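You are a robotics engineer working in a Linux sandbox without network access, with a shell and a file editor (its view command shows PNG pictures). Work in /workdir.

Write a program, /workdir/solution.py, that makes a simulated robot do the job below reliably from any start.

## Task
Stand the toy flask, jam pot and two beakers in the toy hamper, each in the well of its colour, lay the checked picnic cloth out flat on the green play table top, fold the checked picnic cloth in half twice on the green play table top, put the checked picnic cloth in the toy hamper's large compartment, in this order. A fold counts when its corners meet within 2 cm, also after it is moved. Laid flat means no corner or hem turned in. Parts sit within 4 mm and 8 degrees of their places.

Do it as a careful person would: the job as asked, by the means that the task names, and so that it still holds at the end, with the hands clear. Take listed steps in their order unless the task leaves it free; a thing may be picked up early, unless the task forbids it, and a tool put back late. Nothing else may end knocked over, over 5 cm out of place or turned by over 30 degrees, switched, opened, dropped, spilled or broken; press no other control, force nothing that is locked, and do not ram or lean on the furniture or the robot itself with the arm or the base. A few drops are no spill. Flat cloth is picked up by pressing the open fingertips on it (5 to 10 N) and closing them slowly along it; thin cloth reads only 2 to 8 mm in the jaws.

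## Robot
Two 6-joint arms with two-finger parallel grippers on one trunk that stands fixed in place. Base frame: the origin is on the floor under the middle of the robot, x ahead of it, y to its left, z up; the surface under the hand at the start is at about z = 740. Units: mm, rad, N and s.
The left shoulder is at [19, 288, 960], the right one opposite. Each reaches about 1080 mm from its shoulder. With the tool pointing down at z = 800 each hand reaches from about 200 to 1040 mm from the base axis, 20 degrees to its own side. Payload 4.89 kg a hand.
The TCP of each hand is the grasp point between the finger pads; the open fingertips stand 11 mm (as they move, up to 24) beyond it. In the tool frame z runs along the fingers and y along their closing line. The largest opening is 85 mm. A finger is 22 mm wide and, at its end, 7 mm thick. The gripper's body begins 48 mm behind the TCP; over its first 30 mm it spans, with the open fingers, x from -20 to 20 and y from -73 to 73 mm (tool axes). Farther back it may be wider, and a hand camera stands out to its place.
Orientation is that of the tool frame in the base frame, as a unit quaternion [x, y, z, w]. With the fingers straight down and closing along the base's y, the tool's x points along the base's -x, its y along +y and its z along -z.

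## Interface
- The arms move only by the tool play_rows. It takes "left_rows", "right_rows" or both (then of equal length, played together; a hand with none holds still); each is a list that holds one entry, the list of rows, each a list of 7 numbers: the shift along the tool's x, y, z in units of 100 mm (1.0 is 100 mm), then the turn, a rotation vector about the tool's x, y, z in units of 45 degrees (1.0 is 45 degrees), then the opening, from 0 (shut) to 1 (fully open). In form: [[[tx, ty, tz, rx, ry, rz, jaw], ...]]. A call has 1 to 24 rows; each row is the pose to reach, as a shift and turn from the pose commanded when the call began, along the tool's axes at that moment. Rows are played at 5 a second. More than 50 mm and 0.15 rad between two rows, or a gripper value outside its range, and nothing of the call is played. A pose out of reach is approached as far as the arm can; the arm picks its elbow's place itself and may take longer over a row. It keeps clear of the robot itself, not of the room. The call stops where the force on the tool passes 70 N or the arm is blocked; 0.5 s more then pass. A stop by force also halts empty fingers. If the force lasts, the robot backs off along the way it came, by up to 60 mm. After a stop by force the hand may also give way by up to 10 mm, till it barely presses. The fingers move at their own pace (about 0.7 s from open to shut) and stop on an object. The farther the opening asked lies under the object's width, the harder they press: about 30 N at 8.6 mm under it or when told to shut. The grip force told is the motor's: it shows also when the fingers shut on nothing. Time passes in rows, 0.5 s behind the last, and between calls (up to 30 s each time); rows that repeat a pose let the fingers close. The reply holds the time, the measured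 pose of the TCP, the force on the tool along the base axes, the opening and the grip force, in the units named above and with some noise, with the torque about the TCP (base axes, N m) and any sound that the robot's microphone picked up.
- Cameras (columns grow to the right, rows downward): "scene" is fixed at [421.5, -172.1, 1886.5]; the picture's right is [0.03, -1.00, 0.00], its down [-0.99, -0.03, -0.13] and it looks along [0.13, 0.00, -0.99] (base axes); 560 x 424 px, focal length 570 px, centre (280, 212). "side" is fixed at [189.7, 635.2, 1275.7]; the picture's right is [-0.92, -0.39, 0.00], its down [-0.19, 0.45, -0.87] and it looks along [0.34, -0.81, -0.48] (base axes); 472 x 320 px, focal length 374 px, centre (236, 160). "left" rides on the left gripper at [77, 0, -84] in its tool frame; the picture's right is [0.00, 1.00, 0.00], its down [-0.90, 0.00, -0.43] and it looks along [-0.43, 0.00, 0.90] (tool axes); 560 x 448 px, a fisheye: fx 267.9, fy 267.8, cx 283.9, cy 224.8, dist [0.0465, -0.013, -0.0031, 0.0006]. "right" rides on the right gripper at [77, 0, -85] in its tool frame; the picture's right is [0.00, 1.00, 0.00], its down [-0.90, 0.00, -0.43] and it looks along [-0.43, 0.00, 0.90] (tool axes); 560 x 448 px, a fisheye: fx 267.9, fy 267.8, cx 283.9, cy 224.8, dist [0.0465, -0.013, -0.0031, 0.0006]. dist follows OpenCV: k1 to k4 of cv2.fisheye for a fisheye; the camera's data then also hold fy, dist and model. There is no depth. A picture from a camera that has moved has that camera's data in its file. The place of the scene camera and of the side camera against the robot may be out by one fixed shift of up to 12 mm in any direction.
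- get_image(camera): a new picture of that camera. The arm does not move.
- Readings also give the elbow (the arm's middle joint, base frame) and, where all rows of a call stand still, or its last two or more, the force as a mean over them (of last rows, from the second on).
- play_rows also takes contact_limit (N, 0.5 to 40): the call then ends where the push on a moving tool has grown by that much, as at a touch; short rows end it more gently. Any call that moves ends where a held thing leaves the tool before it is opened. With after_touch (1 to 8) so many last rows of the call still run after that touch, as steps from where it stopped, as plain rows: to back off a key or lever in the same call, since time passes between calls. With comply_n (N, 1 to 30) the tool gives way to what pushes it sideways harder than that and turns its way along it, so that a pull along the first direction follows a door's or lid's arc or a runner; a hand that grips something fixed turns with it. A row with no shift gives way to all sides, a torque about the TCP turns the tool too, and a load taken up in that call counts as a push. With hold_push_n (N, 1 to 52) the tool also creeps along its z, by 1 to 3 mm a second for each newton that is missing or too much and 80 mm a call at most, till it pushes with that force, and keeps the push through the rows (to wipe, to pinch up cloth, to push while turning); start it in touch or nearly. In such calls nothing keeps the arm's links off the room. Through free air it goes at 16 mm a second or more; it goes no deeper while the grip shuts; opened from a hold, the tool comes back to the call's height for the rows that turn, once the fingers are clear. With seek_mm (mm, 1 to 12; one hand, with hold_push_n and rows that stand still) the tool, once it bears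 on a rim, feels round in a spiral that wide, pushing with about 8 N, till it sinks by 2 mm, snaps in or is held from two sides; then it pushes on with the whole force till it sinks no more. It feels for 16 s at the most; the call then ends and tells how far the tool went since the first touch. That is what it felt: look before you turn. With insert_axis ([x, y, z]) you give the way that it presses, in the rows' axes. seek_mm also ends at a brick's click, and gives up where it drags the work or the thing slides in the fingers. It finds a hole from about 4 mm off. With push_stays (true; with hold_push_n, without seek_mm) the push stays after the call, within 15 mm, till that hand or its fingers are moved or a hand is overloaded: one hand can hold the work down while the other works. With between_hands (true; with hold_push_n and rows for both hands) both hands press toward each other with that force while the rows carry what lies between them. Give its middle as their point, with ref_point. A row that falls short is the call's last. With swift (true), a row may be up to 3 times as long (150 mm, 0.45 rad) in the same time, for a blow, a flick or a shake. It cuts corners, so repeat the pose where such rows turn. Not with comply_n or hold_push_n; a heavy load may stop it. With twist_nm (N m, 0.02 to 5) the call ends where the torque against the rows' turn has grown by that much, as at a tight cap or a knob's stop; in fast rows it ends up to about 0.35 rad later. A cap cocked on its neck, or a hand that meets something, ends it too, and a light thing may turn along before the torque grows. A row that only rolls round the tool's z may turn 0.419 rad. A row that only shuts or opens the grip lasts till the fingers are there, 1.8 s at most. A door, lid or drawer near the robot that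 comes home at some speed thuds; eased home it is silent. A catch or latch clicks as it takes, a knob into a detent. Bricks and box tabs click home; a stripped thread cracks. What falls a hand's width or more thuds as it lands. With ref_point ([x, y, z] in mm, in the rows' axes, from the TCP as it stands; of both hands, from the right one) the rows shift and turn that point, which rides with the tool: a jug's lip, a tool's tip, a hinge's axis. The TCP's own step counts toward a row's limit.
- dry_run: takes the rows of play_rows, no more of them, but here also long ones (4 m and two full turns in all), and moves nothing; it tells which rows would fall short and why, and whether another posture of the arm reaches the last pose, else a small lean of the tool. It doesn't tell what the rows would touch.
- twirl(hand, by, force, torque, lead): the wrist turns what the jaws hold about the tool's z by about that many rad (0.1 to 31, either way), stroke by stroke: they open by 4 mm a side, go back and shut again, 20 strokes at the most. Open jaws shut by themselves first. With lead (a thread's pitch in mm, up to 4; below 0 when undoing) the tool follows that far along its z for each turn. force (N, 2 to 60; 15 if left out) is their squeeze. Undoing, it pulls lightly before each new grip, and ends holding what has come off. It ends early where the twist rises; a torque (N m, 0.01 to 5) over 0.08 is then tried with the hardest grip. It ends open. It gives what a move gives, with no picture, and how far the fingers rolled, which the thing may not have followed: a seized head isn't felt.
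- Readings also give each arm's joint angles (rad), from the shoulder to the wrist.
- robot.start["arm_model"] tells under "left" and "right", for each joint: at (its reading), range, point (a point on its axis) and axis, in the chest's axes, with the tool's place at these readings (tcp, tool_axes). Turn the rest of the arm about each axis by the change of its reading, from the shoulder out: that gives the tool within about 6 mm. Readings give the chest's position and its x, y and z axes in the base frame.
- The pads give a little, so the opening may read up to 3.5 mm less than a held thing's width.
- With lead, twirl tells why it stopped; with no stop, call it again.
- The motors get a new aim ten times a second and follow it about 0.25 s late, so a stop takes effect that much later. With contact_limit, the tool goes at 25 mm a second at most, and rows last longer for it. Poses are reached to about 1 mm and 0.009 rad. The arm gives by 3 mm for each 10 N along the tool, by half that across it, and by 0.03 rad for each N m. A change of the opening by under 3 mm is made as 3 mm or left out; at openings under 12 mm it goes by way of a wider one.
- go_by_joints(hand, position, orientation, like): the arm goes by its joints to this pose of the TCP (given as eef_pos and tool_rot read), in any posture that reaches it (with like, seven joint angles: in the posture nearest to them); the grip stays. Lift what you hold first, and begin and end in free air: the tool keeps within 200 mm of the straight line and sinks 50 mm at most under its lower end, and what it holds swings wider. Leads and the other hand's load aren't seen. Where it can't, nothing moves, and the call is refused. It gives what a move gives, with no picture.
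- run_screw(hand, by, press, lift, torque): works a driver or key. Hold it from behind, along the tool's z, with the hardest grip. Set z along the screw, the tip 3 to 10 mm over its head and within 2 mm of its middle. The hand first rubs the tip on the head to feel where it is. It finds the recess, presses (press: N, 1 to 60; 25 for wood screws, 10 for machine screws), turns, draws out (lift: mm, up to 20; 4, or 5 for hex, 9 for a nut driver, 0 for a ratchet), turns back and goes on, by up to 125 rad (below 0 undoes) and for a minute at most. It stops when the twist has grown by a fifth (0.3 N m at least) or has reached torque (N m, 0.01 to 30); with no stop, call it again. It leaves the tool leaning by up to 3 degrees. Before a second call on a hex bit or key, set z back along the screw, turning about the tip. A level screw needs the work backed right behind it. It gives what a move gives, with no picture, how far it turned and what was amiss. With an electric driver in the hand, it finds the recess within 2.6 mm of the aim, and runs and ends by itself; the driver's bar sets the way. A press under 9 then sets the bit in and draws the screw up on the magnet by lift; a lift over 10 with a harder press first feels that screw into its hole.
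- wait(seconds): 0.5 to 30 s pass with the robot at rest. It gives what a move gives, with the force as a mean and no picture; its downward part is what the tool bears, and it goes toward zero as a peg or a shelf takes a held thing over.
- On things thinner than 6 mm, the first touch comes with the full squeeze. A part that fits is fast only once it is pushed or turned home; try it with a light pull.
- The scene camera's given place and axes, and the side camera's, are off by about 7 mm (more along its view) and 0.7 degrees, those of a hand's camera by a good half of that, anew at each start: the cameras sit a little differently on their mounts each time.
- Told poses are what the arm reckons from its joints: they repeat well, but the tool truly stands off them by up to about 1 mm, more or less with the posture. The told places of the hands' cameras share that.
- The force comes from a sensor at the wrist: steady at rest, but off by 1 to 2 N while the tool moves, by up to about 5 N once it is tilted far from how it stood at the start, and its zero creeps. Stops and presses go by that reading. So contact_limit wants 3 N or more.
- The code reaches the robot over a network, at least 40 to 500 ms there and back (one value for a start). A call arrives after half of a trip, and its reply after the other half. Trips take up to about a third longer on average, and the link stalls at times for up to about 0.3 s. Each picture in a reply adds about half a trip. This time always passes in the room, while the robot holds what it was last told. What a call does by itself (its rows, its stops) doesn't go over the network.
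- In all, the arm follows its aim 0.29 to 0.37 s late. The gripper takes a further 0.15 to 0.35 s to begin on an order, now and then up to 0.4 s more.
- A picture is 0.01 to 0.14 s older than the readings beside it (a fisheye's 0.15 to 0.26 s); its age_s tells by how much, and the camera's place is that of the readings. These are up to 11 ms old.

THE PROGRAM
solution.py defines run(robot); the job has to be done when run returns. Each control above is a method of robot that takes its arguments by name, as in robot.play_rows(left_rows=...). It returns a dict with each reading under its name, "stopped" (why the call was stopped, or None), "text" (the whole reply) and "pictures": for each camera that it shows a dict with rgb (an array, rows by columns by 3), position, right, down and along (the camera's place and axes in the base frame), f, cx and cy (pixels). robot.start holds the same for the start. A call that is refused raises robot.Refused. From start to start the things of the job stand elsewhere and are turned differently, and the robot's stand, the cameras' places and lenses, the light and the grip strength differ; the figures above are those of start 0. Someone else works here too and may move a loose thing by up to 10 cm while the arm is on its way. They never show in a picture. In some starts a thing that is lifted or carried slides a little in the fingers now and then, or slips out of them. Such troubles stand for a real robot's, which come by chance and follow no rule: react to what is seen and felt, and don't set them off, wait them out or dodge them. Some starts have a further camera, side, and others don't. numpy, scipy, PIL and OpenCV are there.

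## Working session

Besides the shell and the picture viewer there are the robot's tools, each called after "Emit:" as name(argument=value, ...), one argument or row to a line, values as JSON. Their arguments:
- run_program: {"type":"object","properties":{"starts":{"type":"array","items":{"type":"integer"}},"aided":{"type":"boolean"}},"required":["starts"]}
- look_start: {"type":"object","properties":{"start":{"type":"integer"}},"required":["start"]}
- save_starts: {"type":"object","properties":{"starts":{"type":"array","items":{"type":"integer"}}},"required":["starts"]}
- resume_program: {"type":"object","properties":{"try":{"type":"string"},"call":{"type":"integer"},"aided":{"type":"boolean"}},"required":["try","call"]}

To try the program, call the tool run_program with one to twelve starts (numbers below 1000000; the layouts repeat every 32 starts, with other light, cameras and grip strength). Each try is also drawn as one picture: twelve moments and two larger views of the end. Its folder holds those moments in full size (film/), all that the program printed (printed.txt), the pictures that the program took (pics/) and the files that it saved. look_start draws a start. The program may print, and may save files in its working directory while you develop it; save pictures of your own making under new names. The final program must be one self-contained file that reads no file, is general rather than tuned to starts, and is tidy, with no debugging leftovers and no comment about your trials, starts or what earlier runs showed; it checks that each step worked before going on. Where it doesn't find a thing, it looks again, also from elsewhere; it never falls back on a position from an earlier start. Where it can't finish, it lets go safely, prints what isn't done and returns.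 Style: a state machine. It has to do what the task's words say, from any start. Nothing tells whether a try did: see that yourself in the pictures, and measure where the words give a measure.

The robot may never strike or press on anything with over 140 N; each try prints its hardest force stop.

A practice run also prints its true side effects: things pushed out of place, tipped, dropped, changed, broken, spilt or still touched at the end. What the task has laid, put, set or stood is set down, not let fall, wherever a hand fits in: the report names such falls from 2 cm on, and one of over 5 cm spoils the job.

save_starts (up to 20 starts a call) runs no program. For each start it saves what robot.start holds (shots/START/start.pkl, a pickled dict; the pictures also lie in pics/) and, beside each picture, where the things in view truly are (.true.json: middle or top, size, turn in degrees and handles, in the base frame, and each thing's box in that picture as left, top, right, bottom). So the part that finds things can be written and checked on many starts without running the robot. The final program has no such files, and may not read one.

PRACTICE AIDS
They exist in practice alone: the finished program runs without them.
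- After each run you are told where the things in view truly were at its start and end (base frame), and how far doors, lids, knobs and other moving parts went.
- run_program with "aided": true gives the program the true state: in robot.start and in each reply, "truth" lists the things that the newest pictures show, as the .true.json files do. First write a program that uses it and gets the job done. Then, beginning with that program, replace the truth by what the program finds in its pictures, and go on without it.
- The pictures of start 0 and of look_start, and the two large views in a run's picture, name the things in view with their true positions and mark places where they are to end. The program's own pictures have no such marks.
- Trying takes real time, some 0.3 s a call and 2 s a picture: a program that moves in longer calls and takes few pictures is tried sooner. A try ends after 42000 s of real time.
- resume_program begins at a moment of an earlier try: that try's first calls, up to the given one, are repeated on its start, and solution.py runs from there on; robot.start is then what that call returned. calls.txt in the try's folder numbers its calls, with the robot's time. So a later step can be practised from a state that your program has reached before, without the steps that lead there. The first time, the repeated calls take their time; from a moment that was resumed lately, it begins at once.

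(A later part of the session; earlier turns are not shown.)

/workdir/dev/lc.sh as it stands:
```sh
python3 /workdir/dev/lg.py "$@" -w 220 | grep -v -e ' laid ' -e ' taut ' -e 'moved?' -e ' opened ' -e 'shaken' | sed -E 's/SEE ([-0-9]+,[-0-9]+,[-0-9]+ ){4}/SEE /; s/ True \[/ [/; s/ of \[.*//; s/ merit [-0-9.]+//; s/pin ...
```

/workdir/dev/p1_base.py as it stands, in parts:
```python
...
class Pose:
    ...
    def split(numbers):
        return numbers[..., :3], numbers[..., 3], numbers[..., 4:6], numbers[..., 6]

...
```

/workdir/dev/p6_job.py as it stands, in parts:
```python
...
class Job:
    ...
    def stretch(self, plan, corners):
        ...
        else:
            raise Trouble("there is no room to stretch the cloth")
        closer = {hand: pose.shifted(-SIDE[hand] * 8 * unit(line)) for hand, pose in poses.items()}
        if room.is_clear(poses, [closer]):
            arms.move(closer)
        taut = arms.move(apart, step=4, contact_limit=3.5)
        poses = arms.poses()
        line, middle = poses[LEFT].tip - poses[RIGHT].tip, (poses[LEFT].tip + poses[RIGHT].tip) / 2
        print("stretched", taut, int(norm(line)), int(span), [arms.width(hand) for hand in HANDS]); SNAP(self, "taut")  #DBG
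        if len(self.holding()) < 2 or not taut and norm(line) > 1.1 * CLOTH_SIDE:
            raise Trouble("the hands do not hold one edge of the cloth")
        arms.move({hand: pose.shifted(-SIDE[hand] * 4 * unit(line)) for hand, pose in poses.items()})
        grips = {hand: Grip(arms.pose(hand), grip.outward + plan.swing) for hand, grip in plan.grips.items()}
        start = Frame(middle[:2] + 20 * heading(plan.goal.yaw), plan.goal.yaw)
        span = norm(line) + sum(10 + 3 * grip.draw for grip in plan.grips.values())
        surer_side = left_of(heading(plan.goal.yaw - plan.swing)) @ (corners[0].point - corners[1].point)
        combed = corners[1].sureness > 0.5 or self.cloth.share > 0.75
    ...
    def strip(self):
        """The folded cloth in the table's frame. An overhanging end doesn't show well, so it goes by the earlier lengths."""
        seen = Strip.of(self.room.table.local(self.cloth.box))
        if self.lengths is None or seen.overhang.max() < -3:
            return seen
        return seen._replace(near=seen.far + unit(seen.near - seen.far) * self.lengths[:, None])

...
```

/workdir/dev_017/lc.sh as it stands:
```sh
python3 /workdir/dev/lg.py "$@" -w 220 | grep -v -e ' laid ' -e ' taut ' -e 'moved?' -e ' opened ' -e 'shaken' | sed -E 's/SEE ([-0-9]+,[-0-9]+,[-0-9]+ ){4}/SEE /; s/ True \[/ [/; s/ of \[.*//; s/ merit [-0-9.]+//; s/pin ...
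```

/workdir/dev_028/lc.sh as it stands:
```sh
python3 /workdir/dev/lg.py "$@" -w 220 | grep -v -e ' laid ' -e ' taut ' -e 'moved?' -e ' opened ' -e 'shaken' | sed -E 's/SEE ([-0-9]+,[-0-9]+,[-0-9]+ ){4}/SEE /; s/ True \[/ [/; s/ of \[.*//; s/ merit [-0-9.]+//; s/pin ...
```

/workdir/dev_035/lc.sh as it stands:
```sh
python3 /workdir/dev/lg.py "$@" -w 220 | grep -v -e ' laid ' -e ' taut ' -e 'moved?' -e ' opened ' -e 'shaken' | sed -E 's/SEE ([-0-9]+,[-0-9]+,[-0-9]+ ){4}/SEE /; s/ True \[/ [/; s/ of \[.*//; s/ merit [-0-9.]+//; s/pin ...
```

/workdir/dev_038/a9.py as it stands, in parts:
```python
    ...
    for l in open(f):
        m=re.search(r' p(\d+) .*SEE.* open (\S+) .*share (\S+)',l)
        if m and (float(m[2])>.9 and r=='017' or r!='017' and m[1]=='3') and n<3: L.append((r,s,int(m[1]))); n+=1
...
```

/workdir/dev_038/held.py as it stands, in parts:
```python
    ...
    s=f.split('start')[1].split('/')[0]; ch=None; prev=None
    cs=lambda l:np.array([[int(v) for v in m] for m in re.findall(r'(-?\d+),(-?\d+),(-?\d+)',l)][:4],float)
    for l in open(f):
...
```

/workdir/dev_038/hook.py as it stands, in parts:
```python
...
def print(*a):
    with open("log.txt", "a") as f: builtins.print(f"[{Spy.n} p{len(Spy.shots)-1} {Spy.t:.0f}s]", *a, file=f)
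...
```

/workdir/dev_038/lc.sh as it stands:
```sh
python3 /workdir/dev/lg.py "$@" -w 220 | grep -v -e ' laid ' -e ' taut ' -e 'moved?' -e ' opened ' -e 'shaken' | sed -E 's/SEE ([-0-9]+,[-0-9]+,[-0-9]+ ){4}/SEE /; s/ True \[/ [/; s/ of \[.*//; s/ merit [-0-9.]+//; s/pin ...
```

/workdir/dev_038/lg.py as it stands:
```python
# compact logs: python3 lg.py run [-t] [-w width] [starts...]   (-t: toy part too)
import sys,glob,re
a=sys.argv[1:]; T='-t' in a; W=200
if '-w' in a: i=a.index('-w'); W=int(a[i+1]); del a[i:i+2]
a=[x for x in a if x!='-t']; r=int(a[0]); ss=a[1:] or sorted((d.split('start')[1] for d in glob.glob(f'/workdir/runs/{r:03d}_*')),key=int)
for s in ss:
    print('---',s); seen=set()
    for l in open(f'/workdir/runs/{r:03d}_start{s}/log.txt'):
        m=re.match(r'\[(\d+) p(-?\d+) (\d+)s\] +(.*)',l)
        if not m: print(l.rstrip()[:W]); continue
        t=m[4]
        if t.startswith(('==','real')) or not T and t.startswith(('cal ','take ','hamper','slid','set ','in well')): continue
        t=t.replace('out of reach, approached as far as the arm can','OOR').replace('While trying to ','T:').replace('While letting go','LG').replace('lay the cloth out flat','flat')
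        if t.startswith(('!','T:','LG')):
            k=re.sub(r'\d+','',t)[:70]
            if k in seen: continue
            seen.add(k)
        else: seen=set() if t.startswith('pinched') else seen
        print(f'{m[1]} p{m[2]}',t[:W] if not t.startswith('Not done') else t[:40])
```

```bash
cd /workdir; sh dev/lc.sh 039 34 36 47 | grep -v beside | cut -c1-260
```

```text
--- 34
60 p25 SEE open 0.2 top 56 sh 0.22 [172 153 172 153.] unev 66.7 |  CHOSE [(1, 86, 1.0)] d 0 cost 0.5 swing -0.0 lead 135 out [46] |  pin [2.7] 2.7
78 p29 SEE open 0.6 top 31 sh 0.64 [292 260 292 260.] unev 109.9 |  CHOSE [(1, 73, 0.2), ('-', 110, 0.0)] d 267 cost 1.7 swing -1.5 lead 0 out [-83, 120] |  pin [2.7, 1.5] 2.7 1.5 |  str True 168 336 [2.1, 2.4]
101 p34 SEE open 0.82 top 22 sh 0.86 [287 238 272 290.] unev 13.0
109 p37 SEE open 0.89 top 20 sh 0.94 [292 245 291 299.] unev 13.2
117 p40 SEE open 0.9 top 20 sh 0.95 [292 248 295 299.] unev 11.8
134 p44 SEE open 0.89 top 27 sh 0.94 [248 285 298 291.] unev 10.1
142 p47 SEE open 0.89 top 28 sh 0.94 [250 288 292 291.] unev 7.9
150 p50 SEE open 0.9 top 27 sh 0.93 [250 288 292 292.] unev 7.3
167 p54 SEE open 0.94 top 15 sh 0.98 [280 290 283 296.] unev 14.2
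174 p56 SEE open 0.95 top 14 sh 0.99 [290 281 285 298.] unev 9.9
182 p59 SEE open 0.95 top 14 sh 1.00 [298 292 284 285.] unev 9.4
190 p62 SEE open 0.95 top 14 sh 1.01 [297 291 285 288.] unev 7.3
207 p66 SEE open 0.93 top 15 sh 0.97 [293 283 292 274.] unev 7.1
215 p69 SEE open 0.94 top 15 sh 0.99 [293 284 290 282.] unev 7.4
223 p72 SEE open 0.95 top 15 sh 0.99 [294 283 290 283.] unev 7.7
231 p75 SEE open 0.96 top 13 sh 1.01 [294 300 290 276.] unev 6.8
248 p79 SEE open 0.92 top 14 sh 0.97 [293 295 258 296.] unev 12.7
256 p82 SEE open 0.96 top 14 sh 1.00 [295 289 279 297.] unev 7.0
264 p85 SEE open 0.96 top 15 sh 1.00 [298 289 276 294.] unev 8.1
281 p89 SEE open 0.96 top 15 sh 1.00 [285 282 292 301.] unev 6.8
289 p92 SEE open 0.97 top 15 sh 1.01 [288 282 290 301.] unev 7.4
297 p95 SEE open 0.97 top 14 sh 1.01 [289 283 290 301.] unev 6.7
314 p99 SEE open 0.94 top 25 sh 0.99 [301 279 283 297.] unev 30.4
321 p101 SEE open 0.95 top 16 sh 1.00 [303 294 272 295.] unev 22.3
328 p103 SEE open 0.95 top 14 sh 1.00 [300 285 282 297.] unev 29.6
335 p105 SEE open 0.95 top 13 sh 0.99 [301 285 279 298.] unev 31.4
351 p108 SEE open 0.94 top 12 sh 0.99 [285 293 280 295.] unev 9.1
359 p111 SEE open 0.95 top 13 sh 1.00 [281 287 294 296.] unev 9.7
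367 p114 SEE open 0.97 top 10 sh 1.01 [291 291 289 294.] unev 7.4
369 p115 plan cost 0.3 swing 0.1 lead 0 [ 692 -211.] end leans [0.0, 0.0] |  pin [11.1, 11.1] 2.1 2.1
380 p117 SEE open 0.5 top 14 sh 0.53 [144 299 148 299.] unev 11.9
382 p118 edge [ 320 -185.] overhang [-236.8 -235.9] None
389 p120 SEE open 0.5 top 15 sh 0.53 [145 303 148 301.] unev 12.5
391 p121 edge [ 323.7 -185 ] overhang [-3.3 -8.3] None
397 p123 SEE open 0.5 top 15 sh 0.52 False [298 148 299 145.] unev 12.1
399 p124 SEE open 0.5 top 15 sh 0.52 [298 148 300 145.] unev 11.9
401 p125 edge [ 322.8 -185 ] overhang [16.6 18.9] [300.7 302.6]
406 p126 felt left True x 322.5 off -0.7 [-0.8, 2.9, 0.9]
408 p126 felt right True x 312.2 off -0.3 [-1.9, 0.3, -0.2]
412 p128 under [50.4, 50.4] 610,-119,1 604,-124,1 310,-114,-1 323,-113,12 open 0.5 top 15
415 p130 shut [0.0, 1.5] 591,-128,1 589,-133,1 311,-129,-25 301,-132,2 open 0.47 top 19
417 p130 T:fold the cloth in half again: the jaws have missed a layer of the cloth
421 p131 SEE open 0.48 top 15 sh 0.48 [260 149 297 152.] unev 17.5
423 p132 edge [ 323.1 -185 ] overhang [32 -8.] None
428 p133 SEE open 0.5 top 15 sh 0.53 [298 148 299 146.] unev 12.2
430 p134 edge [ 323.6 -185 ] overhang [11.7  5.7] None
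436 p136 SEE open 0.51 top 15 sh 0.53 [300 148 297 147.] unev 12.2
438 p137 edge [ 323.7 -185 ] overhang [ -9.7 -12.5] None
444 p139 SEE open 0.5 top 15 sh 0.52 [296 147 292 148.] unev 12.2
446 p140 edge [ 323.7 -185 ] overhang [18.1 18.2] [296.9 300.2]
451 p141 felt left True x 322.3 off -1.8 [-0.3, 2.1, 1.2]
453 p141 felt right True x 312.6 off -0.7 [-2.2, 0.2, 0.2]
457 p143 under [50.4, 50.4] 606,-117,1 603,-122,1 311,-111,-5 324,-113,15 open 0.5 top 15
460 p145 shut [1.5, 1.5] 599,-121,1 597,-126,1 310,-113,10 318,-110,12 open 0.49 top 15
462 p146 up 0 599,-121,1 597,-126,1 453,-117,131 453,-110,124 open 0.29 top 131
465 p148 down [1.5, 1.5] 603,-120,1 598,-125,1 586,-122,18 575,-121,21 open 0.27 top 21
470 p149 SEE open 0.26 top 18 sh 0.28 [154 149 151 153.] unev 10.3
472 p150 SPREAD 24 True
473 p150 Not done: flat; fold the cloth in half; 
--- 36
60 p25 SEE open 0.23 top 76 sh 0.24 [228 145 228 145.] unev 78.7 |  CHOSE [(1, 90, 0.9)] d 0 cost 0.6 swing -0.0 lead 105 out [44] |  pin [2.1] 1.8
79 p29 SEE open 0.42 top 27 sh 0.43 [383 156 383 156.] unev 94.9 |  CHOSE [(2, 57, 0.0), ('-', 110, 0.3)] d 291 cost 2.2 swing 0.1 lead -179 out [72, -83] |  pin [2.4, 3.1] 2.4 2.4 |  str True 204 336 [2.1, 2.4]
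103 p34 SEE open 0.67 top 23 sh 0.69 [185 293 231 276.] unev 31.9 |  CHOSE [(3, 92, 1.0), (0, 86, 1.0)] d 295 cost 2.4 swing 0.1 lead 0 out [-100, 93] |  pin [2.4, 2.1] 2.4 2.1
122 p38 SEE open 0.95 top 18 sh 0.99 [279 286 295 293.] unev 11.4
132 p41 SEE open 0.97 top 18 sh 1.02 [291 289 291 294.] unev 8.3
134 p42 plan cost 0.5 swing -1.5 lead 0 [ 804 -211.3] end leans [0.0, 0.0] |  pin [10.5, 10.5] 2.4 2.1
144 p44 SEE open 0.5 top 9 sh 0.53 [301 148 293 146.] unev 6.6
146 p45 edge [ 623.8 -185 ] overhang [-43.2 -45.1] None
153 p47 SEE open 0.51 top 10 sh 0.52 [300 147 299 144.] unev 6.6
155 p48 edge [ 624.5 -185 ] overhang [-10 -11.6] None
161 p50 SEE open 0.5 top 9 sh 0.52 [294 146 301 145.] unev 8.6
163 p51 edge [ 624.5 -185 ] overhang [17.7 18.3] [298.8 300 ]
168 p52 felt left True x 622.5 off -2.2 [0.4, 3.4, -1.1]
170 p52 felt right True x 622.6 off -1.7 [-1.4, -2.3, -0.1]
174 p54 under [50.4, 50.0] 907,-275,1 614,-272,2 615,-264,-13 902,-276,1 open 0.5 top 9
177 p56 shut [1.8, 2.1] 903,-276,2 617,-272,13 608,-270,10 898,-277,1 open 0.51 top 13
179 p57 up 50 830,-272,2 703,-279,129 703,-269,134 824,-274,1 open 0.28 top 134
182 p59 down [1.8, 2.1] 837,-271,1 811,-278,26 820,-274,20 832,-274,1 open 0.27 top 26
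187 p60 SEE open 0.27 top 24 sh 0.28 [150 152 159 147.] unev 10.7
189 p61 SPREAD 35 True |  CHOSE [('-', 88, 1.0)] d 0 cost 0.6 swing -0.3 lead 119 out [-45] |  pin [3.8] 3.1
209 p66 SEE open 0.29 top 33 sh 0.30 [182 144 143 179.] unev 24.1 |  CHOSE [('-', 93, 0.9)] d 0 cost 0.7 swing 1.4 lead 104 out [43] |  pin [2.8] 2.8
227 p70 SEE open 0.31 top 40 sh 0.32 [282 135 282 135.] unev 65.9 |  CHOSE [('-', 94, 0.4)] d 0 cost 0.8 swing 2.4 lead 105 out [-42] |  pin [3.1] 3.1
246 p74 SEE open 0.29 top 42 sh 0.30 [130 272 130 272.] unev 49.1 |  CHOSE [('-', 119, 0.0)] d 0 cost 0.8 swing -2.7 lead 119 out [30] |  pin [2.4] 2.4
265 p78 SEE open 0.38 top 35 sh 0.40 [281 127 280 119.] unev 22.2 |  CHOSE [(0, 98, 1.0), (2, 104, 0.8)] d 266 cost 2.0 swing 1.4 lead 89 out [-93, 66] |  pin [8.4, 2.4] 8.0 2.4 |  str True 193 246 [2.4, 1.8]
290 p83 SEE open 0.9 top 26 sh 0.96 [289 254 293 298.] unev 8.8
300 p86 SEE open 0.93 top 20 sh 0.99 [291 277 290 291.] unev 4.6
309 p89 SEE open 0.94 top 20 sh 0.98 [291 276 289 292.] unev 6.1
326 p93 SEE open 0.92 top 23 sh 0.97 [294 264 293 295.] unev 16.5
335 p95 SEE open 0.94 top 14 sh 0.99 [291 277 289 293.] unev 6.0
344 p98 SEE open 0.94 top 14 sh 0.99 [290 277 290 291.] unev 6.9
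360 p102 SEE open 0.94 top 15 sh 0.99 [276 294 289 291.] unev 9.0
370 p105 SEE open 0.96 top 15 sh 1.02 [295 293 286 292.] unev 5.1
372 p106 plan cost 0.5 swing -1.6 lead 0 [ 804 -211.3] end leans [0.0, 0.0] |  pin [10.1, 10.1] 2.1 2.4
382 p108 SEE open 0.5 top 10 sh 0.53 [302 148 293 146.] unev 8.1
384 p109 edge [ 623.7 -185 ] overhang [-45 -45.2] None
391 p111 SEE open 0.5 top 10 sh 0.53 [302 147 298 144.] unev 7.2
393 p112 edge [ 625 -185.] overhang [-11.3  -9.7] None
399 p114 SEE open 0.49 top 9 sh 0.51 [143 293 149 288.] unev 7.1
401 p115 edge [ 624.7 -185 ] overhang [17.9 17.6] [298.2 302 ]
406 p116 felt left True x 623.4 off -1.1 [0.1, 4.5, -1.1]
408 p116 felt right True x 621.7 off -3.3 [-1.8, -2.1, -0.2]
412 p118 under [50.4, 50.4] 611,-278,1 615,-278,0 908,-270,1 900,-277,1 open 0.49 top 9
415 p120 shut [2.1, 2.4] 609,-277,11 616,-276,10 888,-268,1 880,-275,1 open 0.48 top 24
417 p121 up 0 757,-278,130 757,-274,124 887,-269,1 879,-275,1 open 0.28 top 137
420 p123 down [2.1, 1.8] 874,-270,19 874,-266,13 889,-270,1 882,-277,2 open 0.25 top 30
425 p124 SEE open 0.26 top 29 sh 0.27 [144 158 148 149.] unev 11.4
427 p125 SPREAD 18 True
427 p125 edge [ 624.7 -185 ] overhang [-120.3 -116 ] None
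434 p127 SEE open 0.26 top 29 sh 0.27 [156 150 151 147.] unev 10.9
436 p128 SPREAD 16 True
436 p128 edge [ 623.5 -185 ] overhang [ -9 -13.7] None
442 p130 SEE open 0.25 top 29 sh 0.25 [153 150 123 159.] unev 20.2
444 p131 SPREAD 22 True |  CHOSE [('-', 90, 1.0)] d 0 cost 0.7 swing 1.0 lead 104 out [44] |  pin [7.3] 4.5
462 p135 SEE open 0.21 top 40 sh 0.21 [136 133 140 129.] unev 25.3 |  CHOSE [(1, 98, 1.0)] d 0 cost 0.7 swing -1.7 lead 119 out [40] |  pin [2.4] 2.4
481 p139 SEE open 0.41 top 41 sh 0.43 [271 155 262 123.] unev 20.6
482 p139 Not done: flat; fold the cloth in half; 
--- 47
60 p25 SEE open 0.3 top 65 sh 0.32 [210 109 203 174.] unev 40.0 |  CHOSE [('-', 85, 0.9)] d 0 cost 1.0 swing -2.1 lead 119 out [-47] |  pin [5.9] 3.3
79 p29 SEE open 0.34 top 45 sh 0.37 [240 191 240 191.] unev 84.1 |  CHOSE [('-', 96, 0.9)] d 0 cost 0.9 swing 1.8 lead 105 out [-41] |  pin [6.3] 3.0
98 p33 SEE open 0.34 top 36 sh 0.35 [281 167 281 167.] unev 105.5 |  CHOSE [('-', 89, 0.6)] d 0 cost 0.9 swing 2.1 lead 105 out [-45] |  pin [3.7] 3.7
116 p37 SEE open 0.31 top 32 sh 0.33 [272 119 277 100.] unev 35.7 |  CHOSE [('-', 94, 1.0)] d 0 cost 0.9 swing 2.0 lead 105 out [-42] |  pin [4.8] 1.9
134 p41 SEE open 0.36 top 33 sh 0.37 [330 136 330 136.] unev 63.0 |  CHOSE [(3, 101, 1.0), ('-', 124, 0.0)] d 244 cost 3.5 swing -0.2 lead 0 out [-77, 54] |  pin [2.2, 2.2] 2.2 2.2 |  str True 176 336 [2.2, 2.2]
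148 p44 T:flat: there is no room to lay the cloth
153 p45 SEE open 0.27 top 48 sh 0.28 [235 121 234 92.] unev 27.1 |  CHOSE [(3, 86, 0.7)] d 0 cost 1.0 swing 2.8 lead 105 out [-46] |  pin [3.0] 3.0
172 p49 SEE open 0.35 top 42 sh 0.37 [315 141 315 141.] unev 68.0 |  CHOSE [('-', 92, 0.7), ('-', 126, 0.0)] d 275 cost 2.4 swing 0.0 lead -179 out [87, -85] |  pin [6.7, 4.4] 6.3 4.1 |  str True 187 336 [2.2, 2.2]
195 p54 SEE open 0.63 top 30 sh 0.65 [259 197 295 204.] unev 33.2 |  CHOSE [(2, 104, 0.8)] d 0 cost 0.8 swing 1.1 lead 105 out [37] |  pin [1.9] 1.9
213 p58 SEE open 0.49 top 37 sh 0.51 [169 392 169 392.] unev 92.8 |  CHOSE [(1, 100, 0.6)] d 0 cost 0.9 swing 2.2 lead 105 out [-39] |  pin [2.2] 2.2
233 p62 SEE open 0.49 top 32 sh 0.51 [365 160 365 160.] unev 64.4 |  CHOSE [(1, 86, 0.1), ('-', 139, 0.0)] d 297 cost 3.5 swing 0.0 lead -179 out [60, -91] |  pin [4.4, 2.2] 1.9 2.2 |  str True 238 336 [2.2, 1.9]
257 p67 SEE open 0.44 top -691
259 p68 SEE open 0.44 top -691
261 p69 SEE open 0.44 top -691
263 p70 SEE open 0.44 top -691
265 p71 SEE open 0.44 top -691
265 p71 T:see how the cloth lies: the cloth is not in sight
268 p72 SEE open 0.44 top -691
270 p73 SEE open 0.44 top -691
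272 p74 SEE open 0.44 top -691
274 p75 SEE open 0.44 top -691
276 p76 SEE open 0.44 top -691
279 p77 SEE open 0.44 top -691
281 p78 SEE open 0.44 top -691
283 p79 SEE open 0.44 top -691
285 p80 SEE open 0.44 top -691
287 p81 SEE open 0.44 top -691
290 p82 SEE open 0.44 top -691
292 p83 SEE open 0.44 top -691
294 p84 SEE open 0.44 top -691
296 p85 SEE open 0.44 top -691
298 p86 SEE open 0.44 top -691
301 p87 SEE open 0.44 top -691
303 p88 SEE open 0.44 top -691
305 p89 SEE open 0.44 top -691
307 p90 SEE open 0.44 top -691
309 p91 SEE open 0.44 top -691
311 p91 Not done: flat; fold the cloth in half; 
```

```bash
cd /workdir/dev; cat > lz.py <<'EOF'
# very compact cloth log: python3 lz.py run starts...
import sys,re
for s in sys.argv[2:]:
    print('\n---',s,end='')
    for l in open(f'/workdir/runs/{sys.argv[1]}_start{s}/log.txt'):
        m=re.match(r'\[(\d+) p(-?\d+) (\d+)s\] +(.*)',l)
        if not m: continue
        n,p,t,r=m.groups(); w=r.split()
        if not w: continue
        C=re.findall(r'(-?\d+),(-?\d+),(-?\d+)',r)
        if w[0]=='SEE':
            k=re.search(r'open (\S+) top (\S+)',r); sd=re.search(r'\[(.*)\] unev (\S+)',r)
            o=(k[1][1:]+'^'+k[2]) if k else re.search(r'share (\S+)|$',r)[1] or '-'
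            if sd and 'share' in r and float(re.search(r'share (\S+)',r)[1])>.84: o+=' %d u%.0f'%(min(map(float,sd[1].split())),float(sd[2]))+(' z%d'%max(int(c[2]) for c in C) if C else '')
            print(f' >p{p} {o}',end='')
        elif w[0]=='CHOSE':
            k=re.search(r'\[(.*)\] d (\d+) merit \S+ cost (\S+) swing \S+ lead (\S+) out \[(.*?)\]',r)
            print(f'\n{t}s LAY',''.join(x+'/'+y+' ' for x,y in re.findall(r"\('?(.)'?, \d+, ([\d.]+)\)",k[1])),f'c{k[3]} @{k[4]} o[{k[5]}]',end='')
        elif w[0]=='pinched': print(' w'+'/'.join(re.findall(r"\('.', ([\d.]+),",r)),end='')
        elif w[0]=='stretched': print(' str'+w[2]+('' if w[1]=='True' else '!'),end='')
        elif w[0]=='pulled': print(' P'+''.join(re.findall(r"[\d\-?]",r.split(']')[0]))+('E' if r.split(']')[1].split()[2]!='0' else '')+(':'+r.split(']')[1].split()[1] if r.split(']')[1].split()[1]!='16' else ''),end='')
        elif w[0]=='plan': print(f'\n{t}s FOLD1 c{w[2]} @{w[6]}',end='')
        elif w[0] in('under','shut','down','up'): print(('\n   ' if w[0]=='under' else ' |'),w[0],'p'+p,re.sub(r' open \S+ top ',' ^',r[len(w[0]):]).replace('[50.4, 50.4]','').strip(),end='')
        elif w[0]=='SPREAD': print(' S'+w[1]+('' if w[2]=='True' else 'x'),end='')
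        elif w[0]=='slide': print(' sl',end='')
        elif w[0]=='While': print(' !!',r.split(': ',1)[1][:70].strip(),end='')
        elif w[0] in('END','CRASH','Not'): print('\n'+t+'s',r.strip()[:150],end='')
print()
EOF
python3 lz.py 039 34 36 46 44 41 52
```

```text
--- 34 >p25 .2^56
96s LAY 1/1.0  c0.5 @135 o[46] w2.7 >p29 .6^31
144s LAY 1/0.2 -/0.0  c1.7 @0 o[-83, 120] w2.7/1.5 str168 >p34 .82^22 238 u13 z22 P-- >p37 .89^20 245 u13 z4 P3- >p40 .9^20 248 u12 z7
249s LAY 0/1.0 1/1.0  c1.8 @0 o[-51, 90] w2.4/2.4 >p44 .89^27 248 u10 z6 P3- >p47 .89^28 250 u8 z4 P3- >p50 .9^27 250 u7 z4
335s LAY 3/1.0 0/1.0  c0.5 @0 o[-90, 93] w2.4/2.4 >p54 .94^15 280 u14 z1 P1- >p56 .95^14 281 u10 z1 P03 >p59 .95^14 284 u9 z1 P03 >p62 .95^14 285 u7 z1
428s LAY 0/1.0 1/1.0  c1.6 @0 o[-92, 87] w2.1/2.1 >p66 .93^15 274 u7 z1 P03 >p69 .94^15 282 u7 z1 P03 >p72 .95^15 283 u8 z1 P21 >p75 .96^13 276 u7 z1
534s LAY 0/1.0 1/1.0  c0.4 @0 o[-92, 86] w2.4/3.3 >p79 .92^14 258 u13 z1 P03 >p82 .96^14 279 u7 z1 P03 >p85 .96^15 276 u8 z1
624s LAY 3/1.0 0/1.0  c1.9 @0 o[-94, -2] w2.1/2.1 >p89 .96^15 282 u7 z1 P03 >p92 .97^15 282 u7 z1 P03 >p95 .97^14 283 u7 z1
717s LAY 2/1.0 3/1.0  c0.5 @0 o[-91, 88] w2.1/2.1 >p99 .94^25 279 u30 z1 P0- >p101 .95^16 272 u22 z1 P-2 >p103 .95^14 282 u30 z1 P-2 >p105 .95^13 279 u31 z1
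831s LAY 1/1.0 2/1.0  c1.9 @0 o[-92, 1] w2.4/2.4 >p108 .94^12 280 u9 z9 P10 >p111 .95^13 281 u10 z9 P32 >p114 .97^10 289 u7 z10
915s FOLD1 c0.3 @0 w2.1/2.1 >p117 .5^14 sl >p120 .5^15 sl >p123 .5^15 >p124 .5^15
    under p128 610,-119,1 604,-124,1 310,-114,-1 323,-113,12 ^15 | shut p130 [0.0, 1.5] 591,-128,1 589,-133,1 311,-129,-25 301,-132,2 ^19 !! the jaws have missed a layer of the cloth >p131 .48^15 sl >p133 .5^15 sl >p136 .51^15 sl >p139 .5^15
    under p143 606,-117,1 603,-122,1 311,-111,-5 324,-113,15 ^15 | shut p145 [1.5, 1.5] 599,-121,1 597,-126,1 310,-113,10 318,-110,12 ^15 | up p146 0 599,-121,1 597,-126,1 453,-117,131 453,-110,124 ^131 | down p148 [1.5, 1.5] 603,-120,1 598,-125,1 586,-122,18 575,-121,21 ^21 >p149 .26^18 S24
1156s Not done: lay the cloth out flat; fold the cloth in half; fold the cloth in half again; put the cloth in the hamper.
--- 36 >p25 .23^76
90s LAY 1/0.9  c0.6 @105 o[44] w1.8 >p29 .42^27
138s LAY 2/0.0 -/0.3  c2.2 @-179 o[72, -83] w2.4/2.4 str204 >p34 .67^23
193s LAY 3/1.0 0/1.0  c2.4 @0 o[-100, 93] w2.4/2.1 >p38 .95^18 279 u11 z18 P10 >p41 .97^18 289 u8 z18
261s FOLD1 c0.5 @0 w2.4/2.1 >p44 .5^9 sl >p47 .51^10 sl >p50 .5^9
    under p54 [50.4, 50.0] 907,-275,1 614,-272,2 615,-264,-13 902,-276,1 ^9 | shut p56 [1.8, 2.1] 903,-276,2 617,-272,13 608,-270,10 898,-277,1 ^13 | up p57 50 830,-272,2 703,-279,129 703,-269,134 824,-274,1 ^134 | down p59 [1.8, 2.1] 837,-271,1 811,-278,26 820,-274,20 832,-274,1 ^26 >p60 .27^24 S35
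389s LAY -/1.0  c0.6 @119 o[-45] w3.1 >p66 .29^33
435s LAY -/0.9  c0.7 @104 o[43] w2.8 >p70 .31^40
479s LAY -/0.4  c0.8 @105 o[-42] w3.1 >p74 .29^42
534s LAY -/0.0  c0.8 @119 o[30] w2.4 >p78 .38^35
596s LAY 0/1.0 2/0.8  c2.0 @89 o[-93, 66] w8.0/2.4 str193 >p83 .9^26 254 u9 z19 P03 >p86 .93^20 277 u5 z20 P03 >p89 .94^20 276 u6 z20
700s LAY 2/1.0 3/1.0  c2.5 @0 o[-85, 85] w2.1/2.1 >p93 .92^23 264 u16 z11 P03 >p95 .94^14 277 u6 z11 P03 >p98 .94^14 277 u7 z11
792s LAY 0/1.0 1/1.0  c3.3 @-180 o[97, -91] w2.4/2.4 >p102 .94^15 276 u9 z15 P0- >p105 .96^15 286 u5 z15
866s FOLD1 c0.5 @0 w2.1/2.4 >p108 .5^10 sl >p111 .5^10 sl >p114 .49^9
    under p118 611,-278,1 615,-278,0 908,-270,1 900,-277,1 ^9 | shut p120 [2.1, 2.4] 609,-277,11 616,-276,10 888,-268,1 880,-275,1 ^24 | up p121 0 757,-278,130 757,-274,124 887,-269,1 879,-275,1 ^137 | down p123 [2.1, 1.8] 874,-270,19 874,-266,13 889,-270,1 882,-277,2 ^30 >p124 .26^29 S18 sl >p127 .26^29 S16 sl >p130 .25^29 S22
1033s LAY -/1.0  c0.7 @104 o[44] w4.5 >p135 .21^40
1073s LAY 1/1.0  c0.7 @119 o[40] w2.4 >p139 .41^41
1128s Not done: lay the cloth out flat; fold the cloth in half; fold the cloth in half again; put the cloth in the hamper.
--- 46 >p25 .27^59
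109s LAY 3/1.0  c1.3 @150 o[48] w2.5 >p29 .42^37
162s LAY 1/1.0  c1.3 @149 o[-47] w2.5 >p33 .39^37
224s LAY 3/0.9  c1.5 @119 o[-49] w2.5 >p37 .46^31
281s LAY 1/1.0  c1.2 @149 o[-43] w2.0 >p41 .5^32
342s LAY 3/1.0  c1.4 @119 o[47] w2.5 >p45 .5^32
399s LAY 1/1.0  c1.2 @149 o[-42] w2.5 >p49 .54^30
458s LAY 1/1.0 -/0.0  c3.8 @-180 o[62, -80] w2.8/2.8 str240 >p54 .77^22
520s LAY 1/1.0 2/1.0  c8.7 @59 o[6, 90] w2.5/2.5 >p56 .88^32 269 u24 z11 P10 >p58 .91^21 276 u33 z9
585s LAY 0/1.0 -/0.4  c4.1 @-180 o[100, -85] w2.5/2.5 str226 >p62 .93^16 259 u9 z12 P-2E >p65 .95^14 283 u13 z11 P21 >p68 .96^9 262 u9 z8 P-2E >p71 .98^19 290 u7 z19
713s FOLD1 c2.3 @0 w2.5/2.5 >p74 .51^22
753s LAY 0/1.0 1/0.0  c3.5 @-180 o[93, -49] w2.8/3.1 str218 >p80 .47^23
817s LAY -/1.0 -/1.0  c9.7 @45 o[-93, 2] w2.0/10.4 >p84 .54^18
873s LAY 2/1.0  c1.0 @150 o[46] w2.0 >p89 .45^31
922s LAY 0/0.0 -/0.0  c5.1 @-180 o[73, -62] w2.8/2.0 str223 !! there is no room to lay the cloth >p93 .39^29
985s LAY 2/1.0  c1.0 @119 o[-44] w2.0 >p97 .47^31
1036s LAY 2/0.5 -/0.0  c4.3 @-180 o[52, -67] w2.8/0.0 w2.8 str164 >p102 .49^34
1117s Not done: lay the cloth out flat; fold the cloth in half; fold the cloth in half again; put the cloth in the hamper.
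--- 44 >p25 .23^58
93s LAY 3/0.8  c0.9 @119 o[-45] w2.8 >p29 .42^42
141s LAY 3/0.6 -/0.0  c2.7 @59 o[-49, 116] w2.0/3.2 str198 >p34 .75^31 P--:40 >p35 .84^22 245 u41 z5
224s LAY 0/1.0 3/1.0  c3.2 @-180 o[93, -91] w2.0/2.4 >p38 .85^26 247 u14 z11 P12 >p41 .87^18 253 u17 z10 P12 >p43 .86^18 251 u19 z10 P-3 >p45 .9^14 257 u8 z10
318s LAY 1/1.0 0/1.0  c4.9 @-180 o[92, -93] w1.6/2.4 >p49 .85^17 254 u15 z10 P-0 >p51 .87^16 259 u14 z9 P12 >p53 .88^15 264 u4 z9 P30 >p56 .89^15 266 u3 z9 P12 >p59 .88^15 266 u5 z8
454s LAY -/1.0 2/1.0  c2.3 @0 o[-98, 91] w2.4/3.2 >p63 .87^15 259 u6 z8 P30 >p66 .89^15 264 u4 z8 P-0 >p69 .89^15 265 u4 z8 P12 >p72 .9^15 260 u4 z9 P12 >p75 .9^15 261 u4 z8
577s LAY 1/1.0 0/1.0  c3.2 @-180 o[94, -92] w2.4/2.0 >p79 .88^15 260 u6 z8 P30 >p82 .91^11 271 u6 z7 P12 >p85 .92^9 272 u4 z7 P30 >p88 .93^10 275 u5 z6 P12 >p91 .94^10 273 u4 z7
705s LAY 3/1.0 2/1.0  c3.4 @0 o[-95, 97] w2.4/3.6 >p95 .89^13 260 u6 z7 P12 >p98 .93^13 267 u4 z7 P30 >p101 .94^11 278 u6 z6 P12 >p104 .93^11 275 u7 z6 P30 >p107 .93^12 275 u5 z6
833s LAY 3/1.0 2/1.0  c2.8 @0 o[-91, 92] w3.6/4.4 >p111 .89^17 266 u20 z6 P1- >p113 .92^16 263 u17 z6 P30 >p115 .91^16 277 u14 z7 P30 >p117 .91^14 277 u18 z7 P12 >p119 .9^14 276 u17 z7 P23 >p121 .91^15 268 u21 z7
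980s LAY 1/1.0 0/1.0  c3.2 @-180 o[93, -93] w2.4/2.0 >p124 .89^14 268 u13 z8 P30 >p127 .91^10 268 u5 z7 P12 >p130 .91^10 269 u7 z8 P30 >p133 .92^11 273 u6 z6 P12 >p136 .92^11 273 u7 z7
1098s LAY 3/1.0 2/1.0  c2.7 @0 o[-95, 89] w2.4/1.6 >p140 .87^22 256 u10 z8
1153s Not done: lay the cloth out flat; fold the cloth in half; fold the cloth in half again; put the cloth in the hamper.
--- 41 >p27 .25^58
94s LAY -/0.7  c0.7 @119 o[53] w2.8 >p31 .38^31
148s LAY 1/1.0  c0.8 @119 o[44] w2.1 >p35 .48^31
197s LAY 1/1.0 -/0.0  c2.9 @-90 o[51, -68] w2.1/2.1 str248 >p40 .71^24
260s LAY 1/1.0 2/1.0  c1.6 @-135 o[99, -87] w2.3/2.3 str184 >p43 .78^34 P-3 >p44 .8^31 P10:70 >p45 .83^31 262 u23 z9 P21 >p47 .84^31 259 u21 z9 P-3 >p49 .85^31 264 u24 z10 P10:70 >p51 .86^31 263 u23 z10 P21 >p53 .87^29 262 u23 z10
410s LAY 1/1.0 2/0.8  c1.4 @-135 o[86, -82] w2.8/2.3 str185 >p57 .86^31 259 u25 z9 >p58 .86^31 259 u24 z9 P03 >p60 .87^29 270 u25 z9 P10:70 >p62 .87^29 265 u23 z9 P03 >p64 .88^28 269 u23 z10 P21 >p66 .89^29 269 u21 z10 P10:70 >p68 .89^29 263 u25 z9 P21 >p70 .9^29 255 u30 z9
559s LAY 1/1.0 2/1.0  c3.2 @-90 o[100, -84] w2.3/1.6 !! the cloth has slipped out of the jaws >p72 .21^43
607s LAY -/0.9  c0.5 @119 o[45] w2.8 >p76 .33^38
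651s LAY 1/1.0  c0.7 @119 o[47] w2.3 >p80 .51^33
699s LAY 1/0.0 -/0.0  c1.7 @0 o[-69, 95] w3.9/2.3 str244 >p85 .78^20
762s LAY 0/1.0 1/1.0  c2.3 @0 o[5, 88] w2.3/6.4 >p87 .85^27 253 u17 z8 P21 >p89 .92^15 270 u14 z8 P03 >p92 .96^10 287 u15 z9
836s LAY 1/1.0 2/1.0  c3.2 @-90 o[96, -91] w2.3/1.6 >p95 .95^13 285 u14 z8
878s LAY 0/1.0 1/1.0  c1.4 @0 o[-81, 87] w2.3/2.1 str197 >p99 .95^11 286 u14 z8
923s LAY 1/1.0 2/1.0  c1.6 @-90 o[87, -81] w8.1/2.8 str185 >p103 .83^21 260 u19 z8 P03 >p105 .83^21 260 u16 z9 P-3 >p107 .84^22 260 u16 z9 P21 >p109 .84^27 259 u20 z9 P21 >p111 .84^27 259 u19 z9 P1- >p113 .87^21 263 u14 z9 P32 >p115 .86^22 259 u14 z9
1071s LAY -/1.0 1/1.0  c0.9 @0 o[-84, 89] w2.3/3.9 >p119 .87^18 244 u11 z10 P-3 >p122 .9^17 257 u12 z12 P-3 >p125 .91^17 257 u11 z12
1145s Not done: lay the cloth out flat; fold the cloth in half; fold the cloth in half again; put the cloth in the hamper.
--- 52 >p25 .19^80
112s LAY 1/0.8  c0.5 @119 o[45] w2.7 >p29 .35^49
162s LAY -/0.8  c0.8 @120 o[-46] w2.1 >p33 .5^36
226s LAY -/0.7 -/0.2  c1.5 @-180 o[96, -92] w3.1/2.3 str170 >p38 .64^29
296s LAY 1/1.0 0/0.9  c2.2 @0 o[-97, 101] w2.3/2.7 >p42 .93^18 264 u13 z9 P03 >p45 .95^11 277 u16 z9 P03 >p47 .95^9 283 u12 z9
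382s LAY 1/1.0 0/0.9  c2.9 @0 o[-93, 93] w2.1/1.7 >p51 .92^13 274 u10 z9 P03 >p54 .94^12 280 u10 z9 P10 >p57 .95^9 286 u11 z9
467s LAY 1/1.0 0/0.8  c1.8 @0 o[-90, 92] w2.3/3.1 >p61 .94^13 268 u14 z9 P03 >p63 .96^12 286 u12 z9
537s LAY 1/1.0 2/1.0  c3.6 @-90 o[85, -93] w2.1/2.1 >p67 .96^20 285 u16 z12
594s LAY 1/1.0 0/0.9  c2.3 @0 o[-81, 95] w2.3/2.3 >p70 .96^16 286 u14 z12
633s LAY 2/1.0 3/1.0  c3.1 @-180 o[90, -81] w2.1/2.3 >p74 .9^20 270 u17 z11 P-3 >p76 .93^15 272 u18 z13 P32 >p78 .93^14 277 u20 z14 P32 >p80 .95^13 287 u10 z13
733s FOLD1 c0.3 @0 w2.1/2.1 >p83 .49^17
771s LAY -/1.0 -/0.6  c1.5 @0 o[-82, 79] w4.0/2.1 >p89 .49^21
824s LAY 0/1.0 1/0.6  c3.0 @-180 o[87, -91] w3.1/2.1 >p94 .57^26
874s LAY 0/1.0  c0.5 @119 o[-49] w10.7 >p98 .41^35
920s LAY 0/0.2 -/0.0  c2.2 @0 o[-71, 74] w2.7/0.0 w10.1 str244 >p103 .73^21
985s LAY 0/0.9 1/0.4  c2.8 @-179 o[72, -95] w3.1/2.1 str199 >p106 .93^18 283 u14 z15 P12 >p109 .93^18 282 u13 z14 P2- >p112 .95^13 284 u9 z11 P30 >p115 .96^12 288 u12 z11
1107s FOLD1 c0.3 @0 w2.1/2.3 >p118 .49^18 sl >p121 .51^19 sl >p124 .5^18
    under p128 559,-249,10 849,-255,6 854,-258,1 559,-242,3 ^18 | shut p130 [2.1, 2.1] 553,-246,6 843,-258,7 850,-259,1 558,-240,0 ^19 | up p131 0 705,-243,133 843,-258,7 850,-259,1 670,-148,16 ^133 | down p133 [2.1, 1.7] 848,-249,15 847,-258,6 852,-260,1 734,-146,16 ^25 >p134 .26^24 S165x
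1246s Not done: lay the cloth out flat; fold the cloth in half; fold the cloth in half again; put the cloth in the hamper.
```

```bash
cd /workdir/dev; python3 lz.py 039 38 40 37 56 53
```

```text
--- 38 >p25 .23^59
92s LAY 3/1.0  c1.1 @119 o[-49] w1.4 !! the cloth has slipped out of the jaws >p26 .24^50
119s LAY -/1.0  c0.7 @120 o[-46] w3.1 >p30 .38^50
164s LAY 0/1.0  c0.9 @120 o[47] w2.4 >p34 .41^25
224s LAY 2/1.0  c0.9 @119 o[-46] w2.0 >p38 .36^40
282s LAY 2/0.7 1/0.0  c2.8 @75 o[-70, 60] w2.4/2.0 str210 >p43 .86^26 251 u10 z2 P-- >p46 .96^11 282 u9 z11 P12 >p49 .97^8 289 u5 z6
376s FOLD1 c0.5 @0 w2.4/2.4 >p52 .5^13 sl >p55 .5^13 sl >p58 .5^13
    under p62 [50.3, 50.3] 854,-332,5 852,-330,4 563,-319,-9 561,-321,-2 ^13 | shut p64 [2.0, 2.0] 845,-332,5 843,-330,4 560,-312,0 563,-328,17 ^20 | up p65 0 853,-330,5 851,-328,4 705,-316,125 706,-338,137 ^137 | down p67 [2.0, 2.0] 861,-328,4 858,-327,2 846,-320,11 837,-335,28 ^28 >p68 .26^19 S23
510s LAY -/1.0  c0.6 @119 o[-43] w3.1 >p74 .27^33
557s LAY 3/1.0  c0.9 @119 o[-47] w2.4 >p78 .43^30
612s LAY -/0.0 -/1.0  c3.8 @-164 o[101, -115] w2.0/3.7 >p82 .63^28
666s LAY -/1.0 -/0.9  c3.2 @-164 o[91, -98] w2.4/6.5 >p86 .64^26
715s LAY -/0.1 1/0.0  c2.0 @75 o[-87, 79] w2.4/2.0 str168 >p91 .87^20 270 u19 z1 P01 >p93 .9^19 273 u16 z1 P12 >p95 .92^18 281 u18 z1 P3- >p97 .91^18 279 u17 z1 P01 >p99 .93^18 282 u17 z1 P-2 >p101 .9^17 275 u22 z5 P-3 >p103 .92^17 275 u22 z5
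899s LAY 3/1.0 -/0.4  c1.9 @-179 o[96, -80] w2.0/2.0 str208 >p107 .91^18 273 u15 z9 P30 >p109 .95^9 276 u13 z6 P12 >p112 .96^10 284 u13 z6 P23 >p115 .97^9 290 u13 z6
1022s LAY 2/1.0 -/0.0  c1.6 @-165 o[89, -93] w2.0/2.0 str194 >p120 .91^16 274 u18 z8 P30:40 >p122 .95^11 285 u14 z8
1119s Not done: lay the cloth out flat; fold the cloth in half; fold the cloth in half again; put the cloth in the hamper.
--- 40 >p25 .22^83
90s LAY 1/0.7  c0.5 @119 o[48] w2.4 >p29 .37^37
132s LAY -/0.3 -/0.0  c2.6 @-165 o[63, -104] w1.9/1.9 str190 >p34 .73^26
194s LAY 2/1.0 3/1.0  c0.4 @0 o[-90, 84] w1.9/2.4 >p36 .96^11 288 u11 z3
233s LAY 2/1.0 1/1.0  c1.8 @0 o[-90, 3] w2.4/3.2 >p40 .93^15 269 u12 z3 P10 >p43 .95^10 285 u9 z3
301s FOLD1 c0.3 @-1 w1.9/2.4 >p46 .49^24 sl >p49 .5^21 sl >p52 .5^20 >p53 .5^20
    under p57 [50.5, 50.5] 705,-120,1 708,-147,1 415,-116,0 410,-113,1 ^20 | shut p59 [1.6, 1.9] 690,-130,1 694,-157,1 415,-119,9 410,-117,11 ^24 | up p60 0 692,-131,1 695,-158,1 556,-119,127 556,-117,132 ^132 | down p62 [1.9, 1.9] 694,-131,2 697,-158,2 677,-136,18 681,-133,21 ^23 >p63 .27^19 S31
422s LAY -/1.0  c0.6 @149 o[44] w1.9 >p69 .31^41
469s LAY 3/1.0  c0.7 @149 o[44] w1.9 >p73 .49^34
516s LAY 3/0.1 -/0.0  c2.4 @-90 o[60, -111] w2.4/2.7 str244 >p78 .68^20
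570s LAY 2/1.0 3/0.9  c2.1 @0 o[-90, 98] w3.2/2.7 >p80 .87^32 267 u26 z22 P2- >p82 .9^22 269 u21 z22 P1- >p84 .92^13 276 u19 z12 P23 >p86 .94^12 285 u16 z12 P12 >p88 .94^13 287 u16 z13
683s LAY 0/1.0 3/1.0  c0.7 @0 o[-95, 86] w3.2/1.9 >p91 .93^17 281 u16 z13 P30 >p93 .95^13 287 u16 z13
738s LAY 0/1.0 3/1.0  c1.1 @0 o[-106, 82] w2.4/1.9 >p96 .92^21 276 u17 z13 P30 >p98 .95^13 286 u15 z13
795s LAY 0/1.0 3/1.0  c1.1 @0 o[-108, 81] w2.4/1.9 >p101 .92^24 274 u18 z13 P23 >p103 .94^15 273 u17 z13 P30 >p105 .96^13 288 u17 z13
871s LAY 0/1.0 3/1.0  c0.9 @0 o[-100, 79] w1.9/2.4 >p108 .95^13 286 u17 z13
911s LAY 3/1.0 2/1.0  c2.1 @0 o[-90, 86] w1.9/2.4 >p111 .95^13 277 u17 z13 P12 >p113 .97^11 291 u16 z11
972s LAY 0/1.0 3/1.0  c1.9 @0 o[-87, 0] w1.9/10.5 >p116 .93^26 266 u16 z12 P-- >p118 .95^14 283 u17 z9
1029s LAY 3/1.0 2/1.0  c2.7 @-135 o[85, -88] w2.4/2.4 >p121 .92^15 275 u14 z11 P30 >p124 .96^12 284 u13 z11
1086s LAY 0/1.0 3/1.0  c2.3 @0 o[-87, 89] w2.4/2.4 >p128 .96^12 289 u15 z12
1128s Not done: lay the cloth out flat; fold the cloth in half; fold the cloth in half again; put the cloth in the hamper.
--- 37 !! the pink beaker is not where it was >p27 .21^63
103s LAY 1/1.0  c0.7 @119 o[44] w2.4 >p31 .53^34
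155s LAY 3/1.0 -/0.0  c4.0 @-180 o[79, -60] w2.1/2.7 str241 >p36 .75^21
214s LAY 2/1.0 -/0.8  c2.5 @90 o[-86, 75] w2.4/2.4 !! there is no room to stretch the cloth >p37 .34^45
251s LAY -/1.0 -/0.9  c4.8 @-180 o[101, -105] w2.7/2.4 >p41 .6^27
305s LAY -/1.0 -/0.9  c2.1 @-180 o[96, -84] w3.3/3.6 str185 >p46 .63^21
366s LAY -/0.9  c0.7 @119 o[39] w2.1 >p50 .57^36
414s LAY 3/1.0 2/0.8  c3.5 @14 o[-101, 51] w2.4/1.2 >p54 .59^25
461s LAY 1/1.0 2/0.9  c5.4 @-165 o[80, -3] w2.4/2.4 >p58 .93^14 279 u12 z5 P23:100 >p61 .93^14 284 u12 z5 P12 >p64 .94^11 282 u8 z11 P23:100 >p67 .94^12 287 u8 z12
576s LAY 1/1.0 0/1.0  c2.1 @74 o[-86, 84] w2.4/2.4 !! stopped in row 3 (right hand): the held thing left the tool; the comma >p70 .87^28 256 u31 z12 >p71 .87^28 257 u30 z12 P-- >p73 .91^21 263 u13 z11 P1- >p76 .95^10 285 u19 z4 P01 >p78 .95^10 285 u13 z4
674s LAY 0/1.0 3/1.0  c4.0 @14 o[-79, 12] w2.4/2.1 >p82 .91^16 244 u11 z2 P-- >p85 .97^10 289 u6 z2
738s FOLD1 c1.1 @0 w2.1/2.1 >p88 .49^20 sl >p91 .5^24 sl >p94 .5^23
    under p98 560,-371,-5 561,-373,-5 852,-383,6 853,-382,1 ^23 | shut p100 [2.1, 3.3] 560,-372,7 560,-376,11 851,-383,6 852,-382,1 ^23 | up p101 0 661,-256,34 707,-377,126 848,-386,6 849,-384,1 ^135 | down p103 [2.1, 1.2] 846,-366,8 838,-379,15 850,-385,5 851,-384,1 ^22 >p104 .27^12 S18 sl >p107 .26^13 S18 sl >p110 .26^12 S20
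    under p115 564,-226,4 561,-217,9 559,-215,-4 559,-217,-6 ^12 | shut p117 [3.6, 6.3] 563,-220,16 559,-216,19 560,-215,20 558,-216,17 ^20 | down p119 [2.7, 2.4] 712,47,28 708,50,32 708,51,33 707,50,31 ^33
959s END 706,54,12 704,60,15 703,63,11 701,62,7 open 0.26 top 18 [0.91, 0.85, 0.72, 0.88] share 0.25 [144. 142. 146. 141.] unev 5.5 [-2.8 10.9] S11
--- 56 >p25 .21^66
97s LAY 1/0.9  c0.8 @75 o[46] w2.1 >p29 .49^32
137s LAY 1/0.9 -/0.0  c2.4 @0 o[-58, 86] w2.4/2.1 str269 >p34 .78^21
192s LAY 3/1.0 0/1.0  c3.2 @-164 o[92, -86] w2.4/2.1 >p36 .94^21 283 u20 z4 P03 >p38 .95^13 286 u10 z4
255s LAY 1/1.0 2/1.0  c3.8 @0 o[-94, 91] w2.4/2.7 >p42 .94^13 283 u16 z3
299s LAY 3/1.0 0/0.9  c3.5 @-164 o[84, -79] w2.1/2.4 >p45 .95^24 282 u28 z3 P21 >p47 .96^16 282 u25 z3 P21 >p49 .97^15 288 u23 z4
382s LAY 0/1.0 1/1.0  c3.3 @-164 o[88, -90] w2.4/2.4 >p52 .97^9 286 u8 z3
429s FOLD1 c2.2 @0 w2.4/2.4 >p55 .52^8 sl >p58 .53^7 sl >p61 .51^7
    under p65 603,-429,3 311,-428,-3 311,-421,-5 606,-426,1 ^7 | shut p67 [2.4, 2.1] 589,-416,3 309,-426,13 309,-419,6 591,-414,1 ^19 | up p68 0 589,-416,3 456,-432,129 456,-421,130 592,-414,1 ^135 | down p70 [2.1, 2.1] 591,-415,1 577,-413,19 586,-407,13 593,-413,1 ^25 >p71 .27^14 S13 sl >p74 .26^14 S13 sl >p77 .26^14 S13
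    under p82 [50.1, 50.4] 313,-285,0 314,-290,11 315,-291,12 311,-289,-4 ^14 | shut p84 [2.7, 4.8] 313,-290,12 315,-292,11 321,-291,12 311,-291,11 ^17 | down p86 [2.4, 3.6] 458,-53,28 460,-55,26 472,-58,22 456,-53,26 ^32
643s END 445,-49,6 450,-50,12 454,-61,9 444,-49,5 open 0.25 top 20 [0.89, 0.83, 0.81, 0.91] share 0.25 [143. 146. 148. 136.] unev 4.2 [-9.9  2.3] S16
--- 53 >p25 .24^60
94s LAY 3/1.0  c0.7 @150 o[45] w2.4 >p29 .46^34
142s LAY 3/1.0 -/0.0  c1.9 @0 o[-61, 80] w2.4/2.0 str251 >p34 .65^27
205s LAY 2/1.0 3/0.8  c3.5 @-179 o[93, -104] w2.4/2.4 >p38 .91^19 272 u7 z11 P03 >p41 .95^12 282 u5 z11
287s FOLD1 c0.3 @0 w2.0/2.4 >p44 .5^12 sl >p47 .51^13 sl >p50 .49^12 >p51 .49^12
    under p55 754,-111,1 460,-113,0 465,-109,5 757,-113,6 ^12 | shut p57 [3.2, 2.0] 741,-124,1 461,-115,13 465,-112,18 743,-127,5 ^22 | up p58 0 742,-124,1 607,-111,131 607,-103,120 744,-127,6 ^135 | down p60 [2.4, 2.0] 742,-124,1 732,-123,24 721,-120,27 745,-127,4 ^27 >p61 .26^23 S13 sl >p64 .27^22 S13 sl >p67 .27^22 S13
    under p72 [50.4, 50.0] 460,-256,-3 464,-255,5 469,-255,4 455,-256,5 ^22 | shut p74 [5.6, 2.8] 461,-252,12 464,-251,11 469,-251,11 457,-251,11 ^22 | down p76 [2.8, 2.4] 611,18,27 613,19,27 619,19,25 607,20,25 ^38
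493s END 607,6,5 612,11,9 616,11,8 603,9,10 open 0.27 top 27 [0.88, 0.82, 0.74, 0.84] share 0.26 [144. 150. 146. 143.] unev 3.6 [-5.   2.3] S13
```

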